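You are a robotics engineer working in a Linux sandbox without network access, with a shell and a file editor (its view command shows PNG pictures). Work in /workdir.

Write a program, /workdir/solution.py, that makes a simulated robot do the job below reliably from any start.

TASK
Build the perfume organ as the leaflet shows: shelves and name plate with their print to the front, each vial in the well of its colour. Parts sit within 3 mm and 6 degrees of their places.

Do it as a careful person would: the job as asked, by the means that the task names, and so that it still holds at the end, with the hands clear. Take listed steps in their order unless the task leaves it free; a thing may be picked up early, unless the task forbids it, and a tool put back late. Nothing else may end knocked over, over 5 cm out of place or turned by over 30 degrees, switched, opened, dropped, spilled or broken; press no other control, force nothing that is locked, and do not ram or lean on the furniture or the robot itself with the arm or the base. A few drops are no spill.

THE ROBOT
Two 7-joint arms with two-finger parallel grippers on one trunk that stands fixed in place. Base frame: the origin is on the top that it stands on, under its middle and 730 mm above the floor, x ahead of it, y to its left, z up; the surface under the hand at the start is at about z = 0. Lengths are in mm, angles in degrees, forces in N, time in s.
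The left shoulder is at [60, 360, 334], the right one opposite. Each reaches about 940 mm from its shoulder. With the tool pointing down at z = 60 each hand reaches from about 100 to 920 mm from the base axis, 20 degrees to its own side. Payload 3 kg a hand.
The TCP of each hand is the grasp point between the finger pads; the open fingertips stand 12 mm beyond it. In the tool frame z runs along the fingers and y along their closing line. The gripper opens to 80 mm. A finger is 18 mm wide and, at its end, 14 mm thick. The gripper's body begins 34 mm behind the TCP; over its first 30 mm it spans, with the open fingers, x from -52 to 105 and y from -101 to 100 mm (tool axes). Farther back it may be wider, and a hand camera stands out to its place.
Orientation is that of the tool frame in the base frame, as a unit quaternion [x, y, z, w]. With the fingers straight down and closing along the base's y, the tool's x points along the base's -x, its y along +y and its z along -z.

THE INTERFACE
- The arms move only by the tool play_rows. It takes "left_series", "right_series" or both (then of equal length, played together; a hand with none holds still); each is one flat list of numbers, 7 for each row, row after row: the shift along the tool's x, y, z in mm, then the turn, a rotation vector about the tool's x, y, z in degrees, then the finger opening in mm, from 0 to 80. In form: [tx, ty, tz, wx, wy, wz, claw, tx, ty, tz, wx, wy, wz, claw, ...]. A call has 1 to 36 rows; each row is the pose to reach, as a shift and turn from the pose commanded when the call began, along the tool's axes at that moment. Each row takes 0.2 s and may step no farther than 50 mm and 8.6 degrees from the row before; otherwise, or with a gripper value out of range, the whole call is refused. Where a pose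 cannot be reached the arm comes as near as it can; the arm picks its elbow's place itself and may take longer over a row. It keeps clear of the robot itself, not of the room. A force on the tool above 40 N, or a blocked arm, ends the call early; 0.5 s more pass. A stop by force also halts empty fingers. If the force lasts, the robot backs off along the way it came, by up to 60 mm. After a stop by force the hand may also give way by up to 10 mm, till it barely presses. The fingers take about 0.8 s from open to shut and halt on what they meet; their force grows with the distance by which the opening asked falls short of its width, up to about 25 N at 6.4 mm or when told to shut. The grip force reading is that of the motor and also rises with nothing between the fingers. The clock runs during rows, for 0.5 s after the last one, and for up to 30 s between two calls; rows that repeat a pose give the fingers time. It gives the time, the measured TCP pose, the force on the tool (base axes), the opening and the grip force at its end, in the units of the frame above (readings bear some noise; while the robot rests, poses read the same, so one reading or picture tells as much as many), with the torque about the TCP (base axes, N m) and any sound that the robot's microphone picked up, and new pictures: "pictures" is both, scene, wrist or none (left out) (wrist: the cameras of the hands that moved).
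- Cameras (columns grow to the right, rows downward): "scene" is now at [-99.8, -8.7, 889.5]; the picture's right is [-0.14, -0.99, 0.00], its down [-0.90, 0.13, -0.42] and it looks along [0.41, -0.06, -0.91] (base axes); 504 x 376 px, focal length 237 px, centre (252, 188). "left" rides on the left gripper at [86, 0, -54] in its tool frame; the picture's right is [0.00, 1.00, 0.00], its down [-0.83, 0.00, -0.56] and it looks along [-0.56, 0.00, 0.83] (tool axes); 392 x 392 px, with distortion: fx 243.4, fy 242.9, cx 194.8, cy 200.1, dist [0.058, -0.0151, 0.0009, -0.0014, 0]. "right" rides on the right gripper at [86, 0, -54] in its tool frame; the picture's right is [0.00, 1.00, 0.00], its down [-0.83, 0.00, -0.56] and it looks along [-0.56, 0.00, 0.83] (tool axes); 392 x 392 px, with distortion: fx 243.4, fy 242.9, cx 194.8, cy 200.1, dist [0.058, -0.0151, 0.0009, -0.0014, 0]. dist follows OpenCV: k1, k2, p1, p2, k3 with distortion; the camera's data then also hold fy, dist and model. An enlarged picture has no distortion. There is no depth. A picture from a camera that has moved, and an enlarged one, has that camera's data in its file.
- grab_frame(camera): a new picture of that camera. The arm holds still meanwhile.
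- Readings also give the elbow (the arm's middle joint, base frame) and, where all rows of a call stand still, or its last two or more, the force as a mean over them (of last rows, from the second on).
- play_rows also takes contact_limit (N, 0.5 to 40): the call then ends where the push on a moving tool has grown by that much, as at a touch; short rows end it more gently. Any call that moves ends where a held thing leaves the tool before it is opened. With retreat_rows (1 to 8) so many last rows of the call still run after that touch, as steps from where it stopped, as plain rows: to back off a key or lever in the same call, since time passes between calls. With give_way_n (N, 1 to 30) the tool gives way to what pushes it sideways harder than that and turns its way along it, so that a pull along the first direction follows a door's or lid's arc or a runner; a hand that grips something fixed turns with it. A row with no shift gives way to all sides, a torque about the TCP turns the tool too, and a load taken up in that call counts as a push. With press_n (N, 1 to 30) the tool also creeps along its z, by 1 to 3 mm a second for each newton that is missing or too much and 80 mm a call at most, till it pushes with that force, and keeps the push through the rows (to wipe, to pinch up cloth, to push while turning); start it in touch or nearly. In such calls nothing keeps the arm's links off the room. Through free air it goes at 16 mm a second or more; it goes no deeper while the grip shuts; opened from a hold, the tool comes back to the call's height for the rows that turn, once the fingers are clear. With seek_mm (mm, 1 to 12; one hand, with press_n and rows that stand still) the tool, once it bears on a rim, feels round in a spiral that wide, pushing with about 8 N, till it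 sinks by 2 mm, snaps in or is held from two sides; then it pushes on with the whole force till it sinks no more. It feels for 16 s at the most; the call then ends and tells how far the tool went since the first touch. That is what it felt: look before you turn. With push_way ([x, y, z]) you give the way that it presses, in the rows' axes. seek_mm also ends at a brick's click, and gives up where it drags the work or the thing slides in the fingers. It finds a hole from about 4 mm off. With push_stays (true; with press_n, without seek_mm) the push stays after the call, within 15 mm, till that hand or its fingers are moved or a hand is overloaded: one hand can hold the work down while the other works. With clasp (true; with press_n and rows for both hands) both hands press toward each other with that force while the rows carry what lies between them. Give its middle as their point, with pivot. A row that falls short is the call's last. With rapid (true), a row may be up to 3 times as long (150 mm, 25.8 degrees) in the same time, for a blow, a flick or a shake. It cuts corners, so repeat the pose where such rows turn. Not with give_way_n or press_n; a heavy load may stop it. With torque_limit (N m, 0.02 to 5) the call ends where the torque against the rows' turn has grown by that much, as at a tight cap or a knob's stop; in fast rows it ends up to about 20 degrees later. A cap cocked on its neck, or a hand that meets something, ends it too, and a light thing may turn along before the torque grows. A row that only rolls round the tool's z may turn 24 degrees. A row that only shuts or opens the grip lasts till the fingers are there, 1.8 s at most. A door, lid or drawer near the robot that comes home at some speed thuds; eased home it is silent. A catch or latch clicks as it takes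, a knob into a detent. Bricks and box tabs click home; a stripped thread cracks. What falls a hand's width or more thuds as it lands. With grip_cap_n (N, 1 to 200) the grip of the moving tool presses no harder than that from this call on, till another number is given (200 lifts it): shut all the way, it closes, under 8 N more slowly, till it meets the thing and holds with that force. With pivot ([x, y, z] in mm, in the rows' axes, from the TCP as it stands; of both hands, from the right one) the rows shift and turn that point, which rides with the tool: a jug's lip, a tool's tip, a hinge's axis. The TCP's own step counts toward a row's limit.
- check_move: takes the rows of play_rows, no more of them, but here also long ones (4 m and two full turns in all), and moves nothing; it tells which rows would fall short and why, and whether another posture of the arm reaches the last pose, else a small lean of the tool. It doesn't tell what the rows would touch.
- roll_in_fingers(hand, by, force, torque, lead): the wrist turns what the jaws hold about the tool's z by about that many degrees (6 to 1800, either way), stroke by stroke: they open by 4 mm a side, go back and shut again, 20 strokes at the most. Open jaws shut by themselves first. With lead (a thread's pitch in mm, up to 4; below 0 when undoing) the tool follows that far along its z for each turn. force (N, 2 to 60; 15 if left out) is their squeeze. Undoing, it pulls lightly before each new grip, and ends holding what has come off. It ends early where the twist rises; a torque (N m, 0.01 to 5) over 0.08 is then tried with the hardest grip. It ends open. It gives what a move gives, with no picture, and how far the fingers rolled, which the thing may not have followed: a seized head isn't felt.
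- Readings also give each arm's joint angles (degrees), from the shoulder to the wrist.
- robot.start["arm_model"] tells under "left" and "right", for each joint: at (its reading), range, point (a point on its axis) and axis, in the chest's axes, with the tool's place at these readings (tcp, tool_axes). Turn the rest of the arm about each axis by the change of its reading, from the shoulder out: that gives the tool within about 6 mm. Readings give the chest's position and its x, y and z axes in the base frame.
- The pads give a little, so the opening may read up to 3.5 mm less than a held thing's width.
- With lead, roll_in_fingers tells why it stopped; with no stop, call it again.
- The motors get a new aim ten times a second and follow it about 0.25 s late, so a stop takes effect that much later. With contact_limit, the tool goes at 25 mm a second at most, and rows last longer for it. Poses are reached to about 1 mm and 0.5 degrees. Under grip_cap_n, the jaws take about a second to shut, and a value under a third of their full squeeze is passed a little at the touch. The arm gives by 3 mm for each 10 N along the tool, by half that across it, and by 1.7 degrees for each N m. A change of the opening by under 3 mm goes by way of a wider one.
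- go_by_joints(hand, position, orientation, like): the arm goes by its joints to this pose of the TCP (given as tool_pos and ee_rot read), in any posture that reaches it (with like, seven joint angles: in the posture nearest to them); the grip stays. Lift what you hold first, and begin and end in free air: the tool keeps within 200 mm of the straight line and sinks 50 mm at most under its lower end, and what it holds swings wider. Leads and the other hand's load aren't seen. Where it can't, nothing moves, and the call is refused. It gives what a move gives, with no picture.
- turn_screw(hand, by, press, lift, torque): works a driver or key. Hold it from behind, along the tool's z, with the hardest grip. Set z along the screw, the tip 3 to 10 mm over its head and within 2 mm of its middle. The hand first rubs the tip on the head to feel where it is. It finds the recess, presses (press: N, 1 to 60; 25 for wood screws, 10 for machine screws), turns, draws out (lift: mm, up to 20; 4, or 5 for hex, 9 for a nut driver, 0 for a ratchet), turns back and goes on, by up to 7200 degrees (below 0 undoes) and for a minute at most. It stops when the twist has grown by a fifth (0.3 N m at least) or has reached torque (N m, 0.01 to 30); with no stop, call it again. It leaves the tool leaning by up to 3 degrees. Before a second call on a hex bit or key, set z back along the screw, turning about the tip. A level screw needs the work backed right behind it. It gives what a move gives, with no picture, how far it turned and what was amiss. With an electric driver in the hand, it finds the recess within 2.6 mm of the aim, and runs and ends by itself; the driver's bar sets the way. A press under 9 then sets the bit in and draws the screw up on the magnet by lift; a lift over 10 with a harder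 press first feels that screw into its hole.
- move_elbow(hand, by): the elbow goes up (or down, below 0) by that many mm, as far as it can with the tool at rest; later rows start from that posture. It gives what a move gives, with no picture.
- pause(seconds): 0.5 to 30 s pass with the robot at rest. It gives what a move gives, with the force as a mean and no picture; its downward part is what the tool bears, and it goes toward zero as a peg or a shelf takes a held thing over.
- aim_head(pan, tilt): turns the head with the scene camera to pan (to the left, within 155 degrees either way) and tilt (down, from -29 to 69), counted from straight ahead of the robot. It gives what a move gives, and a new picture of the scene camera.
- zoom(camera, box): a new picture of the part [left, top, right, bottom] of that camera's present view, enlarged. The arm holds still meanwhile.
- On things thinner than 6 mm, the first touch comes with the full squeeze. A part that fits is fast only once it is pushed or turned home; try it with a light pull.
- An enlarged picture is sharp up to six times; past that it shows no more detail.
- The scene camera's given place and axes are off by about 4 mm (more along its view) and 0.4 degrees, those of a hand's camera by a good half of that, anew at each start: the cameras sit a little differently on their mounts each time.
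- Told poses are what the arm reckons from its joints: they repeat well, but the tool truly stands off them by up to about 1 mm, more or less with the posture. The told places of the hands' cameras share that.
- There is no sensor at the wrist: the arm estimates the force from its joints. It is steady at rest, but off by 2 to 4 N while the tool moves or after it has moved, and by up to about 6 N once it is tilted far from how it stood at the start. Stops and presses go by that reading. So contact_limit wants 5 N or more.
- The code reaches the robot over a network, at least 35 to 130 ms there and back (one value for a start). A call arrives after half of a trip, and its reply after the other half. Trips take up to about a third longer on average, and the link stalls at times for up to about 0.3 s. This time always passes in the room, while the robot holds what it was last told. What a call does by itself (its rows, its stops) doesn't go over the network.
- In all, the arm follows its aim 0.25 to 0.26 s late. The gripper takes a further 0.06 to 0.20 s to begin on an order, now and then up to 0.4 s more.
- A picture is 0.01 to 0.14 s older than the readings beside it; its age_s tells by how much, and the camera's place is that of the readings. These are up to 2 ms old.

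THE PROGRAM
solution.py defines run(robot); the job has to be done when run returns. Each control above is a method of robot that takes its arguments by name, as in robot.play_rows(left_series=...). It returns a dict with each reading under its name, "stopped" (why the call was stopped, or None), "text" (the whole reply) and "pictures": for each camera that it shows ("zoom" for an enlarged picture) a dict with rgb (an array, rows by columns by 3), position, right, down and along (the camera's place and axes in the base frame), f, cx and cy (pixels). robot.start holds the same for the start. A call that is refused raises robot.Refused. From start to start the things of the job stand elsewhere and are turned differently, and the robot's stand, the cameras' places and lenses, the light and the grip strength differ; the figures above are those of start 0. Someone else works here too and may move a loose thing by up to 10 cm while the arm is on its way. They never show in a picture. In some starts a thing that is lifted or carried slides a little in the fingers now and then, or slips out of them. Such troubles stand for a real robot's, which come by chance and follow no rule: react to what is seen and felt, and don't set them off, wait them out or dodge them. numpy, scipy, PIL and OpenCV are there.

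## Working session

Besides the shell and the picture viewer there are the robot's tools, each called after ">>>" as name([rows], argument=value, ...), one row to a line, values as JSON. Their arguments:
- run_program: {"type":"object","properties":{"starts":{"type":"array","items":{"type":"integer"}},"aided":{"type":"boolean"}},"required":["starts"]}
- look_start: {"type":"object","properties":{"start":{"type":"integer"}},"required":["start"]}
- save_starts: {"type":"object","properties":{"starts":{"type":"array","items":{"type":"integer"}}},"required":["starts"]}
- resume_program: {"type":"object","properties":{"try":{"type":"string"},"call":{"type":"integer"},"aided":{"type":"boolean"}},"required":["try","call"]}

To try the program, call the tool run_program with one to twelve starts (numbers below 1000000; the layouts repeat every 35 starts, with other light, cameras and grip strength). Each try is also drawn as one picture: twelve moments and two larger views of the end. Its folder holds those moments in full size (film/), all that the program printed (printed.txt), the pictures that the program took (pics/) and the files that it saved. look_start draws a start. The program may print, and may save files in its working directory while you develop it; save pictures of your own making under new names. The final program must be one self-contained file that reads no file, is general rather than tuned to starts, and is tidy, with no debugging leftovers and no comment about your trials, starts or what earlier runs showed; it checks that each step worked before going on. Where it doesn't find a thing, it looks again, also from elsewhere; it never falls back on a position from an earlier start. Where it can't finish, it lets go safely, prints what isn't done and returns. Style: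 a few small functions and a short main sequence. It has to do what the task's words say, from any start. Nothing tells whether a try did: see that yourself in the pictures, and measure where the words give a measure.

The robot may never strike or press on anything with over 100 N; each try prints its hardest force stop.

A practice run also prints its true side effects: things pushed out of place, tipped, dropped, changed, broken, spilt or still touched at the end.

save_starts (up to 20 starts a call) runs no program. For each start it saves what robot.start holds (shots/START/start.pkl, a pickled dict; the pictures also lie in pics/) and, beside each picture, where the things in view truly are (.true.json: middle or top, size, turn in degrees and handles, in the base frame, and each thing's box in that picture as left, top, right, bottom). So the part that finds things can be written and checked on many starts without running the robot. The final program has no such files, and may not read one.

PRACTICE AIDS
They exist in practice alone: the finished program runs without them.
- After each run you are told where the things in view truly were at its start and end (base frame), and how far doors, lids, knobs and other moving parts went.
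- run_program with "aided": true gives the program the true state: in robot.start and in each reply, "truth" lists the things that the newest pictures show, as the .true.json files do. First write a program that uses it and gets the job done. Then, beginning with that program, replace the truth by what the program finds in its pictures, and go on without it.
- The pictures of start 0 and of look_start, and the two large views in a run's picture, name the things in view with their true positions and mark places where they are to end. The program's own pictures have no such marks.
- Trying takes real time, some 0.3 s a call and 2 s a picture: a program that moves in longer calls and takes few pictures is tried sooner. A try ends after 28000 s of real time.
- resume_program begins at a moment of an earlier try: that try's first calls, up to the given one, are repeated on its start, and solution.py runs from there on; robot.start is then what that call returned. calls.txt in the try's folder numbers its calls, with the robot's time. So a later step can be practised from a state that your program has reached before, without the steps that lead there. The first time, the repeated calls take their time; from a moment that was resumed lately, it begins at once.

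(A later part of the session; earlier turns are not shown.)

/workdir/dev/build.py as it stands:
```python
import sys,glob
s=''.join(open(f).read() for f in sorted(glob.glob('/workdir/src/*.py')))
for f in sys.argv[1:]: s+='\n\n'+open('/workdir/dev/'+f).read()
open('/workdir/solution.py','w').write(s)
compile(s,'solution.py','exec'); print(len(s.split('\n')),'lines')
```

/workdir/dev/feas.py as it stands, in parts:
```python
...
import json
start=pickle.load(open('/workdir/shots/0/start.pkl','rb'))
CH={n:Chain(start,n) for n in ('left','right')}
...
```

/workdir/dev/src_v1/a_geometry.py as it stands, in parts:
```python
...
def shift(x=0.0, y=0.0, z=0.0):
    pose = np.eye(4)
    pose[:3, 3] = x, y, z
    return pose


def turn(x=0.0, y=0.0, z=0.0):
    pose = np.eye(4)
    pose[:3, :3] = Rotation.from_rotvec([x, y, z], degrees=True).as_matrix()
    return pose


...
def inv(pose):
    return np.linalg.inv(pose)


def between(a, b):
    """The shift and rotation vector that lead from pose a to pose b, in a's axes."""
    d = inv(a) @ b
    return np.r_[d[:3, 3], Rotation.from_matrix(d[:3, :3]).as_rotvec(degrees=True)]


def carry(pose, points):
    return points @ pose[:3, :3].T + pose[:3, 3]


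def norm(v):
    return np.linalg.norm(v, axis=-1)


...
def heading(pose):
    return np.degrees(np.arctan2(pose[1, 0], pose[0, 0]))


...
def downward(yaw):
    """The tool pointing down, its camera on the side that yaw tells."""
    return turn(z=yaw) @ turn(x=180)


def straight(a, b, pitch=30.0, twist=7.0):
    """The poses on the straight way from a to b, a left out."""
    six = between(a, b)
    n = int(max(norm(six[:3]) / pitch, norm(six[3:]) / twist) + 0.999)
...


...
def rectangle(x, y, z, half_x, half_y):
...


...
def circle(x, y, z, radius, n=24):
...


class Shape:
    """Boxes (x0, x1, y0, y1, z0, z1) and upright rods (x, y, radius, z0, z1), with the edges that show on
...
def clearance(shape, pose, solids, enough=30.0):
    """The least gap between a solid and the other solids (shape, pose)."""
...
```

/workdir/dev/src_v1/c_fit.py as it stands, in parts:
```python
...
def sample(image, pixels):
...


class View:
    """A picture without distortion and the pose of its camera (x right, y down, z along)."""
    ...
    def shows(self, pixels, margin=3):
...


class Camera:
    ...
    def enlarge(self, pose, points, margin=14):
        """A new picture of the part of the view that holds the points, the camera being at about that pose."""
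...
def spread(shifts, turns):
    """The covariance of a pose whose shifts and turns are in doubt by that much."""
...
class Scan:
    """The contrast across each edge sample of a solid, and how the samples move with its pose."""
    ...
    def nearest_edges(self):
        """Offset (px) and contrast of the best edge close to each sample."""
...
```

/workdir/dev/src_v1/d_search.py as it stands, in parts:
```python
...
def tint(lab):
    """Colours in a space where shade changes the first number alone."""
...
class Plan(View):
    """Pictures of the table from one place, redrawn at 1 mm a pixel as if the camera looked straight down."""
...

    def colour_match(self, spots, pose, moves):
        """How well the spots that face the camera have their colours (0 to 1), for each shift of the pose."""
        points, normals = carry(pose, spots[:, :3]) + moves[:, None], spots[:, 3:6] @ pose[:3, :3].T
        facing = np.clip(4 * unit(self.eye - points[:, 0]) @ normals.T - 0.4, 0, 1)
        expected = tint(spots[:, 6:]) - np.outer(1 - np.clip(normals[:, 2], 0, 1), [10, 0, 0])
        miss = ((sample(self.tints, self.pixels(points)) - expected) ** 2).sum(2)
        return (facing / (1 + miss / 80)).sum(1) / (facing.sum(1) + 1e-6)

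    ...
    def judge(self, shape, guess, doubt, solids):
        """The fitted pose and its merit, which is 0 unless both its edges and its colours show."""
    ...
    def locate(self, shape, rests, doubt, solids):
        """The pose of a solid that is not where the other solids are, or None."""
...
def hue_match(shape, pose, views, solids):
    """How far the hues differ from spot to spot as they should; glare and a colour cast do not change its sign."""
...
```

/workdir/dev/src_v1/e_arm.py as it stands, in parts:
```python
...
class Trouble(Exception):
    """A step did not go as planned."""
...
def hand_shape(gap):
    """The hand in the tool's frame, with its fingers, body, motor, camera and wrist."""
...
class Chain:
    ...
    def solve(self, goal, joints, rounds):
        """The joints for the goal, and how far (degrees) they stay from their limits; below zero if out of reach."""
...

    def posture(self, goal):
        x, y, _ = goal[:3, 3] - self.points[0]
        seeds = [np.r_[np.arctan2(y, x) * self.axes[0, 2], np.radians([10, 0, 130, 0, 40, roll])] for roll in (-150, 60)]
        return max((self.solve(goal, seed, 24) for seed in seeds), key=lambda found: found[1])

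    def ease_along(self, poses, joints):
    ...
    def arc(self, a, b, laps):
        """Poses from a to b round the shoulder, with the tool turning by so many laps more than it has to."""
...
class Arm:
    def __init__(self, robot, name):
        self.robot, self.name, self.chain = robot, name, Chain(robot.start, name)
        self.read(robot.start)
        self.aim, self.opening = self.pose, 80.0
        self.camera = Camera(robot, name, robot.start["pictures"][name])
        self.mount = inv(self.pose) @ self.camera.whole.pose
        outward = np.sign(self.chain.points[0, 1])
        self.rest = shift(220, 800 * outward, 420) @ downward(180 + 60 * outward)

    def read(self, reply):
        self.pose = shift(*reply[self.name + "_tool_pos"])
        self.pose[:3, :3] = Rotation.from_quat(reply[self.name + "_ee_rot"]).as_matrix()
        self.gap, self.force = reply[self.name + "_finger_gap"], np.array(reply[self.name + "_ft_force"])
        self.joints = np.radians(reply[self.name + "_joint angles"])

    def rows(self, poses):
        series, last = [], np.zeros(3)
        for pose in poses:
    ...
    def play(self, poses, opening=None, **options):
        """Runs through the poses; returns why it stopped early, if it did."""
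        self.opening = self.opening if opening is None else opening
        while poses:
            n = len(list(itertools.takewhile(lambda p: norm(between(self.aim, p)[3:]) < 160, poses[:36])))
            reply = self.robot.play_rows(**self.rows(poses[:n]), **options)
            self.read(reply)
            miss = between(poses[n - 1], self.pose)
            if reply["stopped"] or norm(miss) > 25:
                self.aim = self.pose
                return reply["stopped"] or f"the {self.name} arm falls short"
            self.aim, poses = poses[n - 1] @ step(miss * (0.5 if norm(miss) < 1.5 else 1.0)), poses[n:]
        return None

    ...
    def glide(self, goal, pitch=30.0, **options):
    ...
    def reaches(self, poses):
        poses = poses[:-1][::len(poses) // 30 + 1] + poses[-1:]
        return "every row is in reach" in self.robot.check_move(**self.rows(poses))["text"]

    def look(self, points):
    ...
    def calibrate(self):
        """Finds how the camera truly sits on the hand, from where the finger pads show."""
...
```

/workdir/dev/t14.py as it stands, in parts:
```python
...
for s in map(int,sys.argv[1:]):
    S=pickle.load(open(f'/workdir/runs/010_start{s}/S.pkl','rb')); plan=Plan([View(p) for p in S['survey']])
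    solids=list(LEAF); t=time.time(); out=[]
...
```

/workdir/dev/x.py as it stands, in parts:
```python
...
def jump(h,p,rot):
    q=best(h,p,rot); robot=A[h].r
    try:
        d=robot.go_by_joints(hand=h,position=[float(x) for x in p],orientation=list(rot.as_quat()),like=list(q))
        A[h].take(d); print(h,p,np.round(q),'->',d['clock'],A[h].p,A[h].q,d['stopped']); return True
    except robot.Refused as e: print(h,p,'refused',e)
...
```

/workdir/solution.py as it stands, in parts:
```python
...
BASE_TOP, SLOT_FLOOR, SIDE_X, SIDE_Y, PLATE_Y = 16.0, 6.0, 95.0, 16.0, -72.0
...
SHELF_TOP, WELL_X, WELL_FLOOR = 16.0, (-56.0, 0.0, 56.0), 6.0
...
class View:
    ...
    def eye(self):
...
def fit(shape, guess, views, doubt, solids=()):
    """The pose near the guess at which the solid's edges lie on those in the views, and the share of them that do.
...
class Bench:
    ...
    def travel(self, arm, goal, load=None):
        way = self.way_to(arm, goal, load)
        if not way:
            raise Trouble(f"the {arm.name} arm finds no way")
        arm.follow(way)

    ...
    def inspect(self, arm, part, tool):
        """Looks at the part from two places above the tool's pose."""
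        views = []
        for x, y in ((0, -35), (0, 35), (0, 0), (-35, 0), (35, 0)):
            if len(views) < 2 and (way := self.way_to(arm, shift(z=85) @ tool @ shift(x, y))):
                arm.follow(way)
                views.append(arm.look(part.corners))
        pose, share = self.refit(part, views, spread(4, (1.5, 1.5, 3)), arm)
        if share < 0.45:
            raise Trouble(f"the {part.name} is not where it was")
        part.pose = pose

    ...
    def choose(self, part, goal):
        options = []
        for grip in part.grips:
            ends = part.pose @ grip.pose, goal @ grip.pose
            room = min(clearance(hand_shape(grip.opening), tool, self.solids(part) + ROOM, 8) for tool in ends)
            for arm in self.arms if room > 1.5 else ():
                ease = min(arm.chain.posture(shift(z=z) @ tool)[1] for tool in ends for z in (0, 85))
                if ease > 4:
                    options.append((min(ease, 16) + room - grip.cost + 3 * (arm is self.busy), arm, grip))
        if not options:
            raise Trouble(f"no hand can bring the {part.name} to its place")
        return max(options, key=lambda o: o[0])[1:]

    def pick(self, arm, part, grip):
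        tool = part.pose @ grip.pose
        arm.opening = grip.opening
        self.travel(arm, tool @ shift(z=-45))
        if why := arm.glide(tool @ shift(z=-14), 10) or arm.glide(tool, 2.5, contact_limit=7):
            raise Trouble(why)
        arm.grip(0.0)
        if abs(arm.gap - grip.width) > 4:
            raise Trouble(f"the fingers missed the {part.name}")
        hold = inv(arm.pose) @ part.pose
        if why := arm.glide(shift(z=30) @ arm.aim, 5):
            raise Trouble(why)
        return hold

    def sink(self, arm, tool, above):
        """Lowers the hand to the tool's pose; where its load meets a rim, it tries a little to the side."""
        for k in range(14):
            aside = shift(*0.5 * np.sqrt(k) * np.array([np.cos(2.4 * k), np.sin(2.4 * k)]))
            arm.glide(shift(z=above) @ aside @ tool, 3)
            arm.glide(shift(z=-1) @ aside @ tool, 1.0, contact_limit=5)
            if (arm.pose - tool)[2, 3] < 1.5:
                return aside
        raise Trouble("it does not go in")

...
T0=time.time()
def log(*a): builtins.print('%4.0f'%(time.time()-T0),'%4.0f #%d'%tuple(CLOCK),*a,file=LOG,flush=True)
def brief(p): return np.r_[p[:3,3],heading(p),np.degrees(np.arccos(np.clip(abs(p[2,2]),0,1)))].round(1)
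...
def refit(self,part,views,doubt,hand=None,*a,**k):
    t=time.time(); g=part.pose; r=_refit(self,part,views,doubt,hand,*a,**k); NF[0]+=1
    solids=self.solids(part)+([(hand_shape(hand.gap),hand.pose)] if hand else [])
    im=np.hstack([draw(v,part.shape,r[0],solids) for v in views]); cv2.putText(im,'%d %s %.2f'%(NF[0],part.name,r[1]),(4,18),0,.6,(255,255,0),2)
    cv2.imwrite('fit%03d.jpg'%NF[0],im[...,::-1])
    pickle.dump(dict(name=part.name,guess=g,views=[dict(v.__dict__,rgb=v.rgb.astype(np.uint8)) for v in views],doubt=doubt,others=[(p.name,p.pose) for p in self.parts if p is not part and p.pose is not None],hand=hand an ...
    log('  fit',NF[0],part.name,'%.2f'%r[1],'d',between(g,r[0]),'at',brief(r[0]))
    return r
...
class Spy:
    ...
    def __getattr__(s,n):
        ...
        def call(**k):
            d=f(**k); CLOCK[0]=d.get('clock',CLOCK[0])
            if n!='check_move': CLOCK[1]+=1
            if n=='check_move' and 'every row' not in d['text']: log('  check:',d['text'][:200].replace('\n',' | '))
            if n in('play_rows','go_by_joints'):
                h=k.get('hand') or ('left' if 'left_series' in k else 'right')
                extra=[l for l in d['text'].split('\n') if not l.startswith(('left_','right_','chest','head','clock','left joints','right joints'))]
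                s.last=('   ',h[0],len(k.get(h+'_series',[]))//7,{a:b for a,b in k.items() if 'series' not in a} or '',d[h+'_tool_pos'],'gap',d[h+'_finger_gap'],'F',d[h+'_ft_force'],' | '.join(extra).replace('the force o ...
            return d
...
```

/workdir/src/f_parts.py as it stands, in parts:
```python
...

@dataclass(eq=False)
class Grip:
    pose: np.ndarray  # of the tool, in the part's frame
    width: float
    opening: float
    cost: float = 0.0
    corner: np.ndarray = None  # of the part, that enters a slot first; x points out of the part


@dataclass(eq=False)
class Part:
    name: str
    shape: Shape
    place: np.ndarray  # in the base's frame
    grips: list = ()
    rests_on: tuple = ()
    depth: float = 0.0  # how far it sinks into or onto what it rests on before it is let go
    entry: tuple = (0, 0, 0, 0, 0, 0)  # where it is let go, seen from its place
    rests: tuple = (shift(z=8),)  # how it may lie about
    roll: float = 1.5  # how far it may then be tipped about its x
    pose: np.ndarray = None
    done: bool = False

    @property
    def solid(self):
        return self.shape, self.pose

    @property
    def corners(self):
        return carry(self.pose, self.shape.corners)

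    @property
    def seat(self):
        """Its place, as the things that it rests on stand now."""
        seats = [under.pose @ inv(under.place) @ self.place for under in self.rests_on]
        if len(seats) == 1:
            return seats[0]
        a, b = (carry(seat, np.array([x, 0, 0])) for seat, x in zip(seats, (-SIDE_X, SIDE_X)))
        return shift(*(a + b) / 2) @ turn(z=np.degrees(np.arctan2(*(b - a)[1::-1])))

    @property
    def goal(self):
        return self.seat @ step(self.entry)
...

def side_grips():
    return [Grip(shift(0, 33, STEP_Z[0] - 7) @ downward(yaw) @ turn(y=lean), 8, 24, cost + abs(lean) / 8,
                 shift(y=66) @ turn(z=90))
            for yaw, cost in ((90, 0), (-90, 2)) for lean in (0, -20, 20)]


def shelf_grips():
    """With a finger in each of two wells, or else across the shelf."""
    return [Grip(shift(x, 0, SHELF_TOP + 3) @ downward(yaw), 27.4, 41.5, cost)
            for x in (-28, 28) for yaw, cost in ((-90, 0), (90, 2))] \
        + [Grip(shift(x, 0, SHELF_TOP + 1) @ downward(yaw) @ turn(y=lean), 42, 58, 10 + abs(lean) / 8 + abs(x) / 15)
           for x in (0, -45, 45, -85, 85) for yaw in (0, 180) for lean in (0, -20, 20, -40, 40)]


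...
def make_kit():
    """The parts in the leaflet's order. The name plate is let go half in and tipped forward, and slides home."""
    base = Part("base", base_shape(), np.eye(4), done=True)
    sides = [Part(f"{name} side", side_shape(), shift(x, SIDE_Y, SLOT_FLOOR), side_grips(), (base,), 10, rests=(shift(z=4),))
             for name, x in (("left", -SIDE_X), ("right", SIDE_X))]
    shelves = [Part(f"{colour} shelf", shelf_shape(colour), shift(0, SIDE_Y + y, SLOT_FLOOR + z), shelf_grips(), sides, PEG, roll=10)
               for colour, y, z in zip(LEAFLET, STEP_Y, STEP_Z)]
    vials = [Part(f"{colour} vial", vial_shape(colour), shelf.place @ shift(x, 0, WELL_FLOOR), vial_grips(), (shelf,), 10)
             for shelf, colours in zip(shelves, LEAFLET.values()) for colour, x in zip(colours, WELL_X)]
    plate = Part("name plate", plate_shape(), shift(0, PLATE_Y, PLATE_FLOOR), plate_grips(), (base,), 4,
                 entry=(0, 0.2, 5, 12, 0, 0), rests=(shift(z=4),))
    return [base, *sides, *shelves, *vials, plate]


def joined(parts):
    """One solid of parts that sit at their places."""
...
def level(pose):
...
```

```bash
cd /workdir; python3 - <<'E'
def sub(f,a,b):
    s=open(f).read(); assert a in s,(f,a); open(f,'w').write(s.replace(a,b))
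sub('src/f_parts.py','''    done: bool = False
''','''    done: bool = False
    placed_with: tuple = None  # the arm and the grip
''')
sub('src/f_parts.py','''def side_grips():''','''@dataclass(eq=False)
class Load:
    part: Part
    grip: Grip
    hold: np.ndarray  # the part's pose in the tool's frame
    tries: int = 0


def base_grips():
    """The open fingertips on its top."""
    return [Grip(shift(z=BASE_TOP + 14) @ downward(yaw), 80, 80) for yaw in range(0, 360, 45)]


def side_grips():''')
sub('src/f_parts.py','np.eye(4), done=True)','np.eye(4), base_grips(), rests=(np.eye(4),), done=True)')
sub('src/e_arm.py','self.aim, self.opening = self.pose, 80.0','self.aim, self.opening, self.load = self.pose, 80.0, None')
sub('src/e_arm.py','''        self.joints = np.radians(reply[self.name + "_joint angles"])
''','''        self.joints = np.radians(reply[self.name + "_joint angles"])
        if self.load:
            self.load.part.pose = self.pose @ self.load.hold
''')
sub('src/e_arm.py','''        self.read(robot.start)
        self.aim, self.opening, self.load = self.pose, 80.0, None
''','''        self.opening, self.load = 80.0, None
        self.read(robot.start)
        self.aim = self.pose
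''')
sub('src/e_arm.py','''        outward = np.sign(self.chain.points[0, 1])
        self.rest = shift(220, 800 * outward, 420) @ downward(180 + 60 * outward)
''','''        self.shoulder = self.chain.points[0]
''')
sub('src/e_arm.py','''    def read(self, reply):''','''    @property
    def rest(self):
        """Where the hand is out of the head camera's way; with a load it stays over the table."""
        outward = np.sign(self.shoulder[1])
        if not self.load:
            return shift(220, 800 * outward, 420) @ downward(180 + 60 * outward)
        x, y, _ = self.aim[:3, 3] - self.shoulder
        pose = turn(z=-np.degrees(np.arctan2(y, x))) @ self.aim
        pose[:3, 3] = 440, 360 * outward, 230
        return pose

    def read(self, reply):''')
sub('src/d_search.py','''    def colour_match(self''','''    def bare(self, points):
        """Whether the grey table shows at all these points."""
        pixels = self.pixels(points * [1, 1, 0])
        off = np.abs(sample(self.tints, pixels) - tint(np.array([70.0, 0, 0]))).max(1) > 7
        return self.shows(pixels).all() and off.mean() < 0.04

    def colour_match(self''')
E
cat > src/g_bench.py <<'E'


# ---------------------------------------------------------------- getting about

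TABLE = Shape(boxes=[(-100, 740, -500, 480, -50, 0)]), np.eye(4)
FIXTURES = [(Shape(boxes=[(735, 800, -900, 900, 0, 900)]), np.eye(4)),  # the wall
            (Shape(boxes=[(0, 200, -260, 260, -100, 260)]), shift(x=535) @ turn(y=33)),  # the leaflet
            (Shape(boxes=[(-150, 90, -45, 45, 0, 300)], rods=[(60, y, 95, 0, 420) for y in (-360, 360)]), np.eye(4))]


class Room:
    """Where the parts are, and the arms' ways between them. One arm works while the other waits aside."""

    def __init__(self, robot):
        self.parts = make_kit()
        self.base = self.parts[0]
        self.arms = [Arm(robot, name) for name in ("left", "right")]
        self.busy = None

    def solids(self, *but):
        return [p.solid for p in self.parts if p.pose is not None and p not in but]

    def gap_around(self, arm, tool):
        """The least gap of the hand and its load from everything else."""
        others = self.solids(arm.load and arm.load.part) + FIXTURES + [TABLE]
        least = clearance(hand_shape(arm.opening), tool, others)
        return min(least, clearance(arm.load.part.shape, tool @ arm.load.hold, others)) if arm.load else least

    def way_to(self, arm, goal, lead=()):
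        """The lowest clear way up, over and down to the goal, after the way that leads there; None if there is none."""
        start, refusals = [arm.aim, *lead][-1], 0
        for height in np.arange(0, 251, 25) + min(start[2, 3], goal[2, 3]):
            a, b = (shift(z=max(0, height - p[2, 3])) @ p for p in (start, goal))
            for laps in (0, -1, 1):
                cruise = arm.chain.arc(a, b, laps)
                way = [*lead, *straight(start, a), *cruise, *straight(b, goal), goal]
                if arm.chain.ease_along(way, arm.joints) < 2:
                    continue
                if any(self.gap_around(arm, p) < 12 for p in cruise):
                    break
                if arm.reaches(way):
                    return way
                refusals += 1
            if refusals > 2:
                break
        return None

    def travel(self, arm, goal):
        way = self.way_to(arm, goal)
        if not way:
            raise Trouble(f"the {arm.name} arm finds no way")
        arm.follow(way)

    def call_up(self, arm):
        if self.busy and arm is not self.busy:
            self.travel(self.busy, self.busy.rest)
        self.busy = arm

    def rate(self, part, pose, options=None):
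        """Those options (arm, grip) that suit the part at that pose, and how well."""
        others, rated, gaps = self.solids(part) + FIXTURES + [TABLE], {}, {}
        for arm, grip in itertools.product(self.arms, part.grips) if options is None else options:
            tool = pose @ grip.pose
            if grip not in gaps:
                gaps[grip] = clearance(hand_shape(grip.opening), tool, others, 8)
            crowding = 280 - norm((carry(tool, np.array([0, 0, -220])) - arm.shoulder * [1, -1, 1])[:2])
            if gaps[grip] > 1.5 and crowding < 85 and (ease := arm.chain.ease_at(tool)) > 4:
                rated[arm, grip] = min(ease, 16) + gaps[grip] - grip.cost - max(crowding, 0) / 8 + 3 * (arm is self.busy)
        return rated

    def choose(self, part, here, target):
        """The best of the options rated here that also takes the part to the target, or None."""
        there = self.rate(part, target, here)
        for arm, grip in sorted(there, key=lambda option: -min(here[option], there[option]))[:4]:
            self.call_up(arm)
            lead = [] if arm.load else self.way_to(arm, part.pose @ grip.pose)
            if lead is not None and self.way_to(arm, target @ grip.pose, lead):
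                return arm, grip
        return None


# ---------------------------------------------------------------- looking

class Lookout(Room):
    def __init__(self, robot):
        super().__init__(robot)
        self.head = Camera(robot, "scene", robot.aim_head(pan=0, tilt=63)["pictures"]["scene"])
        self.plan = None

    def move_organ(self, before, after):
        for part in self.parts:
            if part.done and part.pose is not None:
                part.pose = level(after) @ inv(level(before)) @ part.pose

    def survey(self):
        """Looks the table over with the head camera. Parts that do not show where they were are searched for;
        those that were in place are only put in doubt."""
        holder = self.busy if self.busy and self.busy.load else None
        self.call_up(None)
        self.busy = holder
        self.plan = Plan([self.head.enlarge(self.head.whole.pose, rectangle(x, y, 0, 160, 250), 0)
                          for x in (180, 480) for y in (-250, 250)])
        self.find_organ()
        if holder:
            return
        lost = [part for part in self.parts[1:] if not self.still_there(part)]
        for part in lost:
            part.pose, part.done = part.pose if part.done else None, False
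        for part in sorted(lost, key=lambda p: -len(p.rests_on) - len(p.shape.rods)):
            if part.pose is None:
                part.pose = self.plan.locate(part.shape, part.rests, spread((3, 3, 1.5), (part.roll, part.roll / 3 + 1, 2)),
                                             self.solids() + FIXTURES)
                if part.pose is not None and "vial" in part.name and (side := self.parts[1].pose) is not None:
                    pass

    def find_organ(self):
        built = [part for part in self.parts if part.done]
        organ, before = joined(built), self.base.pose
        doubt = spread((3, 3, 1), (0.3, 0.3, 1.5))
        if before is not None and self.plan.judge(organ, before, doubt, [])[0]:
            return
        after = self.plan.locate(organ, self.base.rests, doubt, FIXTURES)
        if after is None:
            raise Trouble("the base is not to be seen")
        if before is None:
            self.base.pose = level(after)
        else:
            self.move_organ(before, after)

    def still_there(self, part):
        if part.done and any(other.done and part in other.rests_on for other in self.parts):
            return True
        return part.pose is not None and self.plan.judge(part.shape, part.pose, spread(3, 1), self.solids(part))[0] > 0

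    def refit(self, part, views, doubt, arm, guess=None):
        solids = self.solids(part) + [(hand_shape(arm.gap), arm.pose)]
        return fit(part.shape, part.pose if guess is None else guess, views, doubt, solids)

    def inspect(self, arm, part, tool, guesses):
        """Measures the part, which is near one of the guesses, from two places above the tool's pose."""
        self.call_up(arm)
        views = []
        for x, y in ((0, -35), (0, 35), (0, 0), (-35, 0), (35, 0)):
            if len(views) < 2 and (way := self.way_to(arm, shift(z=85) @ tool @ shift(x, y))):
                arm.follow(way)
                views.append(arm.look(part.corners))
        fits = [self.refit(part, views, spread(5, (part.roll / 2 + 1, 2, 3)), arm, guess) for guess in guesses]
        pose, share = max(fits, key=lambda f: f[1] + hue_match(part.shape, f[0], views, self.solids(part)))
        if share < 0.45:
            part.pose = None
            raise Trouble(f"the {part.name} is not where it was")
        part.pose = pose

    def sight(self, arm, part, view, doubt):
        pose, share = self.refit(part, [view], doubt, arm)
        if share < 0.45:
            raise Trouble(f"the {part.name} is not where it was")
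        return pose

    def sight_seat(self, arm, doubt):
        """Looks at what the load is to rest on."""
        unders = arm.load.part.rests_on
        anchor = unders[0] if len(unders) == 1 else self.base
        view = arm.look(anchor.corners)
        anchor.pose = level(anchor.pose)
        pose = self.sight(arm, anchor, view, spread((doubt, doubt, 1), (0.25, 0.25, doubt / 3)))
        self.move_organ(anchor.pose, pose)
        anchor.pose = pose
        for under in unders:
            if under is not anchor:
                under.pose, _ = self.refit(under, [view], spread(0.7, (0.3, 0.3, 0.4)), arm)

    def sight_load(self, arm):
        """Looks how the load lies in the hand."""
        part, axes = arm.load.part, np.kron(np.eye(2), arm.load.hold[:3, :3])
        view = arm.look(part.corners)
        part.pose = arm.pose @ arm.load.hold
        part.pose = self.sight(arm, part, view, axes.T @ spread((1.5, 0.3, 1.0), (0.3, 1.5, 0.3)) @ axes)
        arm.load.hold = inv(arm.pose) @ part.pose


# ---------------------------------------------------------------- building

class Bench(Lookout):
    def get_ready(self):
        for arm in self.arms:
            self.travel(arm, arm.rest)
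            arm.calibrate()

    def make_room(self):
        """Slides the empty base to where the hands have room on all its sides."""
        pose = self.base.pose
        excess = pose[0, 3] - np.clip(pose[0, 3], 305, 425 - 45 * max(0, pose[1, 0]))
        slide = shift(x=-excess - 15 * np.sign(excess))
        if abs(excess) > 10 and (choice := self.choose(self.base, self.rate(self.base, pose), slide @ pose)):
            arm, grip = choice
            arm.opening = grip.opening
            self.travel(arm, shift(z=15) @ pose @ grip.pose)
            arm.glide(shift(z=-10) @ pose @ grip.pose, 2.5, contact_limit=6)
            arm.play([arm.aim] * 8 + straight(arm.aim, slide @ arm.aim, 5), press_n=25)
            arm.glide(shift(z=30) @ arm.aim, 6)
            self.survey()

    def bare_spots(self, part):
        """Poses in which the part can stand on the bare table, the handiest first."""
        size = np.ptp(part.shape.corners, axis=0)[:2] / 2 + 12
        ground = np.array([[x, y, 0] for x in np.linspace(-size[0], size[0], 15) for y in np.linspace(-size[1], size[1], 7)])
        for x, y in sorted(itertools.product(range(150, 520, 30), range(-400, 401, 40)), key=lambda p: np.hypot(p[0] - 330, p[1])):
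            for pose in (shift(x, y) @ turn(z=yaw) for yaw in range(0, 360, 45)):
                if self.plan.bare(carry(pose, ground)) and clearance(part.shape, pose, self.solids(part) + FIXTURES) > 20:
                    yield pose

    def route(self, part):
        """An arm and a grip for the part, and the spot where it changes grips if that one cannot bring it home."""
        here = self.rate(part, part.pose)
        if choice := self.choose(part, here, part.goal):
            return *choice, None
        home = self.rate(part, part.goal)
        for spot in itertools.islice(self.bare_spots(part), 150) if here and home else ():
            handy = sorted(home, key=home.get)[-6:]
            if max(self.rate(part, spot, handy).values(), default=0) > 12 and (choice := self.choose(part, here, spot)):
                return *choice, spot
        raise Trouble(f"no hand can bring the {part.name} to its place")

    def pick(self, arm, part, grip):
        arm.opening = grip.opening
        self.travel(arm, part.pose @ grip.pose @ shift(z=-45))
        part.pose = self.sight(arm, part, arm.look(part.corners), spread((1, 1, 0.3), 0.3))
        tool = part.pose @ grip.pose
        if why := arm.glide(tool @ shift(z=-14), 10) or arm.glide(tool, 2.5, contact_limit=7):
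            raise Trouble(why)
        arm.grip(0.0)
        if abs(arm.gap - grip.width) > 3.8:
            arm.grip(grip.opening)
            raise Trouble(f"the fingers missed the {part.name}")
        arm.load = Load(part, grip, inv(arm.pose) @ part.pose)
        if why := arm.glide(shift(z=30) @ arm.aim, 5):
            raise Trouble(why)

    def release(self, arm):
        load, arm.load = arm.load, None
        arm.grip(load.grip.opening)
        arm.glide(arm.aim @ shift(z=-30), 6)

    def set_down(self, arm, spot):
        self.travel(arm, shift(z=30) @ spot @ inv(arm.load.hold))
        self.sight_load(arm)
        arm.glide(shift(z=-4) @ spot @ inv(arm.load.hold), 2, contact_limit=5)
        self.release(arm)

    def sink(self, arm, tool, above):
        """Lowers the hand to the tool's pose; where its load meets a rim, it tries a little to the side."""
        for k in range(14):
            aside = shift(*0.5 * np.sqrt(k) * np.array([np.cos(2.4 * k), np.sin(2.4 * k)]))
            arm.glide(shift(z=above) @ aside @ tool, 3)
            arm.glide(shift(z=-1) @ aside @ tool, 1.0, contact_limit=5)
            if not arm.holds:
                raise Trouble(f"the {arm.load.part.name} has slipped")
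            if (arm.pose - tool)[2, 3] < 1.5:
                return aside
        raise Trouble(f"the {arm.load.part.name} does not go in")

    def put(self, arm):
        load = arm.load
        part, corner = load.part, load.grip.corner
        load.tries += 1
        self.travel(arm, shift(z=70) @ part.goal @ inv(load.hold))
        self.sight_seat(arm, 4)
        self.sight_load(arm)
        arm.follow(straight(arm.aim, shift(z=part.depth + 14) @ part.goal @ inv(load.hold), 15, 3.5))
        arm.follow([arm.aim])
        self.sight_seat(arm, 1)
        if corner is None:
            aside = self.sink(arm, shift(z=part.depth - 5) @ part.goal @ inv(load.hold), 8)
            arm.glide(shift(z=-1.5) @ aside @ part.goal @ inv(load.hold), 1.2, contact_limit=5)
        else:
            def corner_at(x, z, tilt):
                return shift(z=z) @ part.goal @ corner @ shift(x) @ turn(y=tilt) @ inv(load.hold @ corner)
            aside = self.sink(arm, corner_at(-2.5, part.depth - 4, 3), 7)
            arm.glide(aside @ corner_at(0.8, part.depth - 4, 3), 1.5)
            arm.glide(aside @ corner_at(0.8, part.depth - 4, 0), 1.5)
            arm.glide(aside @ corner_at(0.3, -1.5, 0), 1.0, contact_limit=5)
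        part.placed_with = arm, load.grip
        self.release(arm)

    def bring(self, part):
        """Takes the part to its place, by way of a bare spot if need be."""
        for _ in range(4):
            if self.busy and self.busy.load:
                return self.put(self.busy)
            arm, grip, spot = self.route(part)
            guess = part.pose
            twins = [guess @ turn(z=180)] if "shelf" in part.name else []
            self.inspect(arm, part, guess @ grip.pose, [guess, *twins])
            if norm(between(guess, part.pose)) < 25:
                self.pick(arm, part, grip)
                if spot is not None:
                    self.set_down(arm, spot)
        raise Trouble(f"the {part.name} cannot be got into a good grip")

    def install(self, part):
        if part.pose is None:
            raise Trouble(f"the {part.name} is not to be seen")
        if not (part.placed_with and part.seated) or self.busy and self.busy.load:
            self.bring(part)
        arm, grip = part.placed_with
        self.inspect(arm, part, part.goal @ grip.pose, [part.seat, shift(z=part.depth) @ part.goal])
        part.done = part.seated
        if not part.done:
            raise Trouble(f"the {part.name} does not sit right")

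    def recover(self):
        """After trouble: forgets a lost load, and sets down one that will not go to its place."""
        arm = self.busy
        if arm and arm.load and not arm.holds:
            arm.load.part.pose, arm.load = None, None
        elif arm and arm.load and arm.load.tries > 1:
            self.let_go(arm)

    def let_go(self, arm):
        part, option = arm.load.part, {(arm, arm.load.grip): 0}
        for spot in self.bare_spots(part):
            if self.choose(part, option, spot):
                return self.set_down(arm, spot)


def run(robot):
    bench = Bench(robot)
    bench.get_ready()
    for _ in range(12):
        try:
            bench.recover()
            bench.survey()
            todo = [part for part in bench.parts if not part.done]
            bench.make_room()
            for part in todo:
                bench.install(part)
            if len(todo) < 2:
                break
        except (Trouble, robot.Refused) as why:
            print(why)
    bench.call_up(None)
    print("not done:", [part.name for part in bench.parts if not part.done])
E
python3 - <<'E'
def sub(f,a,b):
    s=open(f).read(); assert a in s,(f,a); open(f,'w').write(s.replace(a,b))
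f='/workdir/src/e_arm.py'
sub(f,'''    def posture(self, goal):
        x, y, _ = goal[:3, 3] - self.points[0]
        seeds = [np.r_[np.arctan2(y, x) * self.axes[0, 2], np.radians([10, 0, 130, 0, 40, roll])] for roll in (-150, 60)]
        return max((self.solve(goal, seed, 24) for seed in seeds), key=lambda found: found[1])
''','''    def ease_at(self, goal):
        """The joints' margin at the goal and on the way up from it."""
        x, y, _ = goal[:3, 3] - self.points[0]
        seeds = [np.r_[np.arctan2(y, x) * self.axes[0, 2], np.radians([10, 0, 130, 0, 40, roll])] for roll in (-150, 60)]
        joints, ease = max((self.solve(goal, seed, 24) for seed in seeds), key=lambda found: found[1])
        return min(ease, self.solve(shift(z=85) @ goal, joints, 12)[1]) if ease > 0 else ease
''')
sub(f,'''    def read(self, reply):''','''    @property
    def holds(self):
        return bool(self.load) and abs(self.gap - self.load.grip.width) < 3.8

    def read(self, reply):''')
f='/workdir/src/g_bench.py'
sub(f,'''                if part.pose is not None and "vial" in part.name and (side := self.parts[1].pose) is not None:
                    pass
''','')
sub(f,'''        arm.follow(straight(arm.aim, shift(z=part.depth + 14) @ part.goal @ inv(load.hold), 15, 3.5))
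        arm.follow([arm.aim])
''','''        arm.glide(shift(z=part.depth + 14) @ part.goal @ inv(load.hold), 15)
''')
E
cat > dev/log.py <<'E'
import pickle,time,builtins,traceback,os
np.set_printoptions(suppress=True,precision=2,linewidth=200)
LOG=open('log.txt','w'); CLOCK=[0,0]
T0=time.time()
def log(*a): builtins.print('%4.0f'%(time.time()-T0),'%4.0f #%d'%tuple(CLOCK),*a,file=LOG,flush=True)
def print(*a): log('PRINT',*a); builtins.print(*a)
def brief(p): return None if p is None else np.r_[p[:3,3],heading(p),np.degrees(np.arccos(np.clip(abs(p[2,2]),0,1)))].round(1)
def draw(view,items,solids,k=1.5):
    im=cv2.resize(np.clip(view.rgb,0,255).astype(np.uint8),None,fx=k,fy=k,interpolation=cv2.INTER_CUBIC)
    for shape,pose in items:
        s=Scan(shape,pose,view,[x for x in solids if x[1] is not pose],0)
        if len(s.at):
            o,c=s.nearest_edges()
            for p,oo,cc in zip(s.at,o,c):
                cv2.circle(im,tuple(np.rint((p*k-.5)*4).astype(int)),4 if k>1 else 2,(0,255,0) if abs(oo)<1.3 and cc>.3 else (255,0,0),-1,cv2.LINE_AA,2)
    return im
NF=[0,0]
def state(b): return {p.name:(p.pose,p.done,p.placed_with and (p.placed_with[0].name,p.grips.index(p.placed_with[1]))) for p in b.parts}
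_refit=Lookout.refit
def refit(self,part,views,doubt,arm,guess=None):
    g=part.pose if guess is None else guess; r=_refit(self,part,views,doubt,arm,guess); NF[0]+=1
    solids=self.solids(part)+[(hand_shape(arm.gap),arm.pose)]
    if views:
        im=np.hstack([draw(v,[(part.shape,r[0])],solids) for v in views]); cv2.putText(im,'%d %s %.2f'%(NF[0],part.name,r[1]),(4,18),0,.6,(255,255,0),2)
        cv2.imwrite('fit%03d.jpg'%NF[0],im[...,::-1])
    pickle.dump(dict(name=part.name,guess=g,views=[dict(v.__dict__,rgb=v.rgb.astype(np.uint8)) for v in views],doubt=doubt,others=[(p.name,p.pose) for p in self.parts if p is not part and p.pose is not None],hand=(arm.gap,arm.pose),result=r),open('fit%03d.pkl'%NF[0],'wb'))
    log('  fit',NF[0],part.name,'%.2f'%r[1],'d',between(g,r[0]),'at',brief(r[0]))
    return r
Lookout.refit=refit
_Plan=Plan.__init__
def _pi(self,views): self.raw=[dict(v.__dict__,rgb=v.rgb.astype(np.uint8)) for v in views]; _Plan(self,views)
Plan.__init__=_pi
_survey=Lookout.survey
def survey(self):
    before=state(self); NF[1]+=1; log('survey',NF[1])
    try: _survey(self)
    finally:
        if self.plan:
            pickle.dump(dict(views=self.plan.raw,before=before,after=state(self)),open('plan%d.pkl'%NF[1],'wb'))
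            cv2.imwrite('plan%d.jpg'%NF[1],draw(self.plan,self.solids(),self.solids(),1)[...,::-1])
            for p in self.parts:
                if p.pose is None or p.pose is not before[p.name][0] or p.done!=before[p.name][1]: log('  NOTE' if NF[1]>1 or p.pose is None else '  seen',p.name,brief(p.pose),p.done)
Lookout.survey=survey
class Spy:
    def __init__(s,r): s._r=r; s.start=r.start; s.Refused=r.Refused
    def __getattr__(s,n):
        f=getattr(s._r,n)
        def call(**k):
            d=f(**k); CLOCK[0]=d.get('clock',CLOCK[0]); CLOCK[1]+=1
            if n=='check_move' and 'every row' not in d['text']: log('  check:',d['text'][:200].replace('\n',' | '))
            if n in('play_rows','go_by_joints'):
                h=k.get('hand') or ('left' if 'left_series' in k else 'right')
                extra=[l for l in d['text'].split('\n') if not l.startswith(('left_','right_','chest','head','clock','left joints','right joints'))]
                s.last=('   ',h[0],len(k.get(h+'_series',[]))//7,{a:b for a,b in k.items() if 'series' not in a} or '',d[h+'_tool_pos'],'gap',d[h+'_finger_gap'],'F',d[h+'_ft_force'],' | '.join(extra).replace('the force on the tool changed by as much as was asked; the commanded pose now lies on the row\'s line, as far along as the tool got','touch')[:330])
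            return d
        return call
for _n in('pick','put','install','route','set_down','let_go'):
    def _w(f,n):
        def g(self,*a,**k):
            log(n,*[x.name for x in a if hasattr(x,'name')])
            if n=='install': pickle.dump(dict(parts=state(self),busy=self.busy and self.busy.name,arms=[(x.camera.correction,x.opening) for x in self.arms]),open('state%d.pkl'%CLOCK[1],'wb'))
            r=f(self,*a,**k)
            if n=='route': log('  ->',r[0].name,between(np.eye(4),r[1].pose@turn(x=180)),'' if r[2] is None else ('NOTE spot',brief(r[2])))
            if n=='install': log('  sits',between(a[0].seat,a[0].pose))
            return r
        return g
    if hasattr(Bench,_n): setattr(Bench,_n,_w(getattr(Bench,_n),_n))
_play=Arm.play
def play(self,poses,*a,**k):
    r=_play(self,poses,*a,**k); log(*self.robot.last,'err',(self.pose-poses[-1])[:3,3].round(1)); return r
Arm.play=play
_run=run
def run(robot):
    try: _run(Spy(robot))
    except Exception: log('TROUBLE',traceback.format_exc()); raise
E
python3 dev/build.py log.py; cat > dev/feas3.py <<'E'
from lib import *
class Fake:
    def __init__(s,start): s.start=start
    def check_move(s,**k): return dict(text='every row is in reach')
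    def aim_head(s,**k): return s.start
start=pickle.load(open('/workdir/shots/0/start.pkl','rb'))
def follow(arm,way,**k):
    for p in way: arm.joints,_=arm.chain.solve(p,arm.joints,6)
    arm.aim=arm.pose=way[-1]
Arm.follow=follow
for s in map(int,sys.argv[1:]):
    S=pickle.load(open(f'/workdir/runs/010_start{s}/S.pkl','rb')); b=Bench(Fake(start))
    for a in b.arms: b.travel(a,a.rest)
    V=[View(p) for p in S['survey']]; b.head.enlarge=lambda pose,pts,m: V[int(pts[0,1]<-10)]
    t=time.time(); b.survey(); out=['%.0fs'%(time.time()-t)]
    pose=b.base.pose; ex=pose[0,3]-np.clip(pose[0,3],305,425-45*max(0,pose[1,0]))
    if abs(ex)>10:
        sl=shift(x=-ex-15*np.sign(ex)); c=b.choose(b.base,b.rate(b.base,pose),sl@pose); out.append(f'slide {sl[0,3]:.0f} {c and c[0].name}'); b.base.pose=sl@pose
    for p in b.parts[1:]:
        for k in range(3):
            t=time.time()
            try: arm,g,spot=b.route(p)
            except Trouble as e: out.append(f'{e} {time.time()-t:.0f}s'); break
            if spot is not None or time.time()-t>5: out.append(f'{p.name} {arm.name[0]}{p.grips.index(g)} {spot is not None and brief(spot)[[0,1,3]]} {time.time()-t:.0f}s')
            b.travel(arm,shift(z=85)@(p.goal if spot is None else spot)@g.pose)
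            if spot is None: break
            p.pose=spot
        p.pose=p.seat; p.done=True
    print(s,brief(pose)[[0,1,3]],'; '.join(out),flush=True)
E
cd dev; python3 feas3.py 3 4 5 6 8 > a.txt 2>&1 & python3 feas3.py 10 12 14 15 19 >b.txt 2>&1; wait; cat a.txt b.txt
```

```text
1206 lines
3 [336.33 -37.1    0.88] 31s
4 [376.49 -18.46 -89.72] 30s
5 [410.88  -9.18  95.74] 30s; slide -46 left
6 [214.72  12.6  -81.77] 28s; slide 105 right; name plate l1 [450.  80. -90.] 1s
8 [ 311.74  -28.24 -167.06] 32s; right side r5 [480.   0.   0.] 5s; red vial l8 [450.  40.   0.] 1s
10 [385.03   4.43 -83.33] 34s
12 [417.63 -25.5  -84.29] 31s
14 [401.1    3.44 -86.89] 30s; teal shelf r10 [240. -40.  90.] 2s
15 [347.74 -12.86  21.29] 26s; no hand can bring the cream shelf to its place 2s
19 [402.36  -2.82 -91.51] 38s
```

```bash
cd /workdir/dev; wc -l ../src/*.py; cat > t15.py <<'E'
import sys; sys.argv=sys.argv[:1]
from feas3 import *
s=15
S=pickle.load(open(f'/workdir/runs/010_start{s}/S.pkl','rb')); b=Bench(Fake(start))
for a in b.arms: b.travel(a,a.rest)
V=[View(p) for p in S['survey']]; b.head.enlarge=lambda pose,pts,m: V[int(pts[0,1]<-10)]
b.survey(); p=b.parts[3]; print(brief(p.pose))
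for q in b.parts[1:3]: q.pose=q.seat
cv2.imwrite('m.png',b.plan.rgb[100:,:700,::-1])
here=b.rate(p,p.pose); print([(a.name[0],p.grips.index(g),round(v)) for (a,g),v in here.items()])
there=b.rate(p,p.goal,here); print([(a.name[0],p.grips.index(g),round(v)) for (a,g),v in there.items()])
for i,g in enumerate(p.grips):
    tool=p.pose@g.pose; c=clearance(hand_shape(g.opening),tool,b.solids(p)+FIXTURES+[TABLE],8)
    r=[(round(280-norm((carry(tool,np.array([0,0,-220]))-a.shoulder*[1,-1,1])[:2])),round(a.chain.ease_at(tool))) for a in b.arms]
    if max(r[0][1],r[1][1] if r[1][0]<85 else 0)>4: print(i,between(np.eye(4),g.pose@turn(x=180))[[0,3,4,5]].round(),round(c,1),r)
E
python3 t15.py
```

```text
  160 ../src/a_geometry.py
   77 ../src/b_kit.py
  148 ../src/c_fit.py
  111 ../src/d_search.py
  175 ../src/e_arm.py
  117 ../src/f_parts.py
  340 ../src/g_bench.py
 1128 total
[192.02 272.22   8.98  74.54 -15.38   0.02]
[]
[]
8 [  0.  -0. -40.   0.] -21.7 [(-231, -7), (64, 10)]
12 [  0. -62.  -0. 169.] -21.7 [(-231, -8), (64, 10)]
18 [-45.  -0. -40.   0.] -20.5 [(-187, -51), (23, 5)]
36 [-85.  -0. -20.   0.] 1.2 [(-215, -164), (51, 30)]
40 [-85. -31.  -0. 177.] 1.2 [(-215, -156), (51, 30)][ WARN:0@27.434] global loadsave.cpp:1063 imwrite_ Unsupported depth image for selected encoder is fallbacked to CV_8U.
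```

View /workdir/dev/m.png

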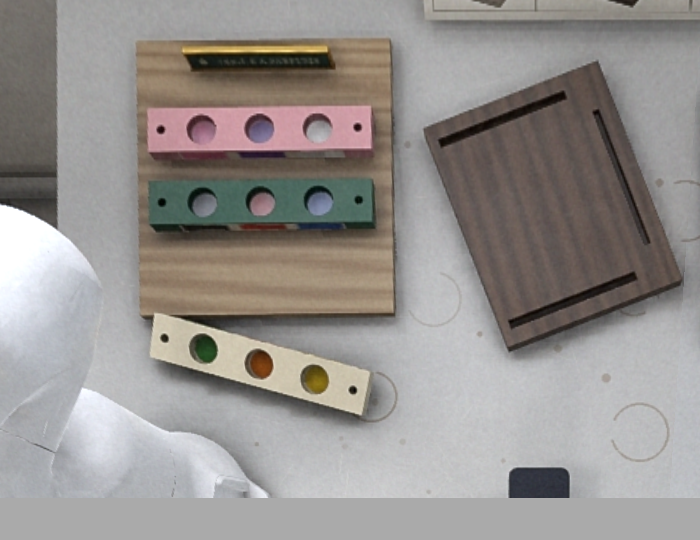

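```bash
cd /workdir; python3 - <<'E'
def sub(f,a,b):
    s=open(f).read(); assert a in s,(f,a); open(f,'w').write(s.replace(a,b))
f='src/f_parts.py'
sub(f,'''x points out of the part
''','''x points out of the part
    righting: float = 0.0  # the share of a part's tilt that the closing fingers take away

    def stance(self, pose):
        """The part's pose once the fingers have closed on it."""
        roll = np.degrees(np.arctan2(pose[2, 1], pose[2, 2]))
        return pose @ shift(z=SHELF_TOP / 2) @ turn(x=-roll * self.righting) @ shift(z=-SHELF_TOP / 2)

    def upon(self, pose):
        return self.stance(pose) @ self.pose
''')
sub(f,'''shift(x, 0, SHELF_TOP + 1) @ downward(yaw) @ turn(y=lean), 42, 58, 10 + abs(lean) / 8 + abs(x) / 15)''',
'''shift(x, 0, SHELF_TOP + 2) @ downward(yaw) @ turn(y=lean), 42, 54, 10 + abs(lean) / 8 + abs(x) / 15, righting=0.6)''')
f='src/g_bench.py'
sub(f,'tool = pose @ grip.pose\n            if grip not','tool = grip.upon(pose)\n            if grip not')
sub(f,'self.way_to(arm, part.pose @ grip.pose)','self.way_to(arm, grip.upon(part.pose))')
sub(f,'''        self.travel(arm, part.pose @ grip.pose @ shift(z=-45))''','''        self.travel(arm, grip.upon(part.pose) @ shift(z=-45))''')
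sub(f,'''        tool = part.pose @ grip.pose
        if why''','''        tool = grip.upon(part.pose)
        if why''')
sub(f,'inv(arm.pose) @ part.pose)\n        if why','inv(arm.pose) @ grip.stance(part.pose))\n        if why')
sub(f,'guess @ grip.pose, [guess','grip.upon(guess), [guess')
sub(f,'''        if holder:
            return
''','''        if holder:
            return
''')
sub(f,'''                                             self.solids() + FIXTURES)
''','''                                             self.solids() + FIXTURES)
''')
sub(f,'''    def find_organ(self):''','''    def face_labels(self):
        """The vials come packed with their labels facing the same way as the sides."""
        yaw = heading(self.parts[1].pose)
        for part in self.parts:
            if "vial" in part.name and part.pose is not None:
                part.pose = part.pose @ turn(z=yaw - heading(part.pose))

    def find_organ(self):''')
sub(f,'''    bench.get_ready()
''','''    bench.get_ready()
    bench.survey()
    bench.face_labels()
''')
sub(f,'''            bench.recover()
            bench.survey()
            todo = [part for part in bench.parts if not part.done]
''','''            if attempt:
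                bench.recover()
                bench.survey()
            todo = [part for part in bench.parts if not part.done]
''')
sub(f,'for _ in range(12):','for attempt in range(12):')
E
python3 dev/build.py log.py; cd dev; python3 feas3.py 15 & python3 feas3.py 14; wait
```

```text
1225 lines
14 [401.1    3.44 -86.89] 38s; teal shelf r10 [240. -40.  90.] 2s
15 [347.74 -12.86  21.29] 35s
```

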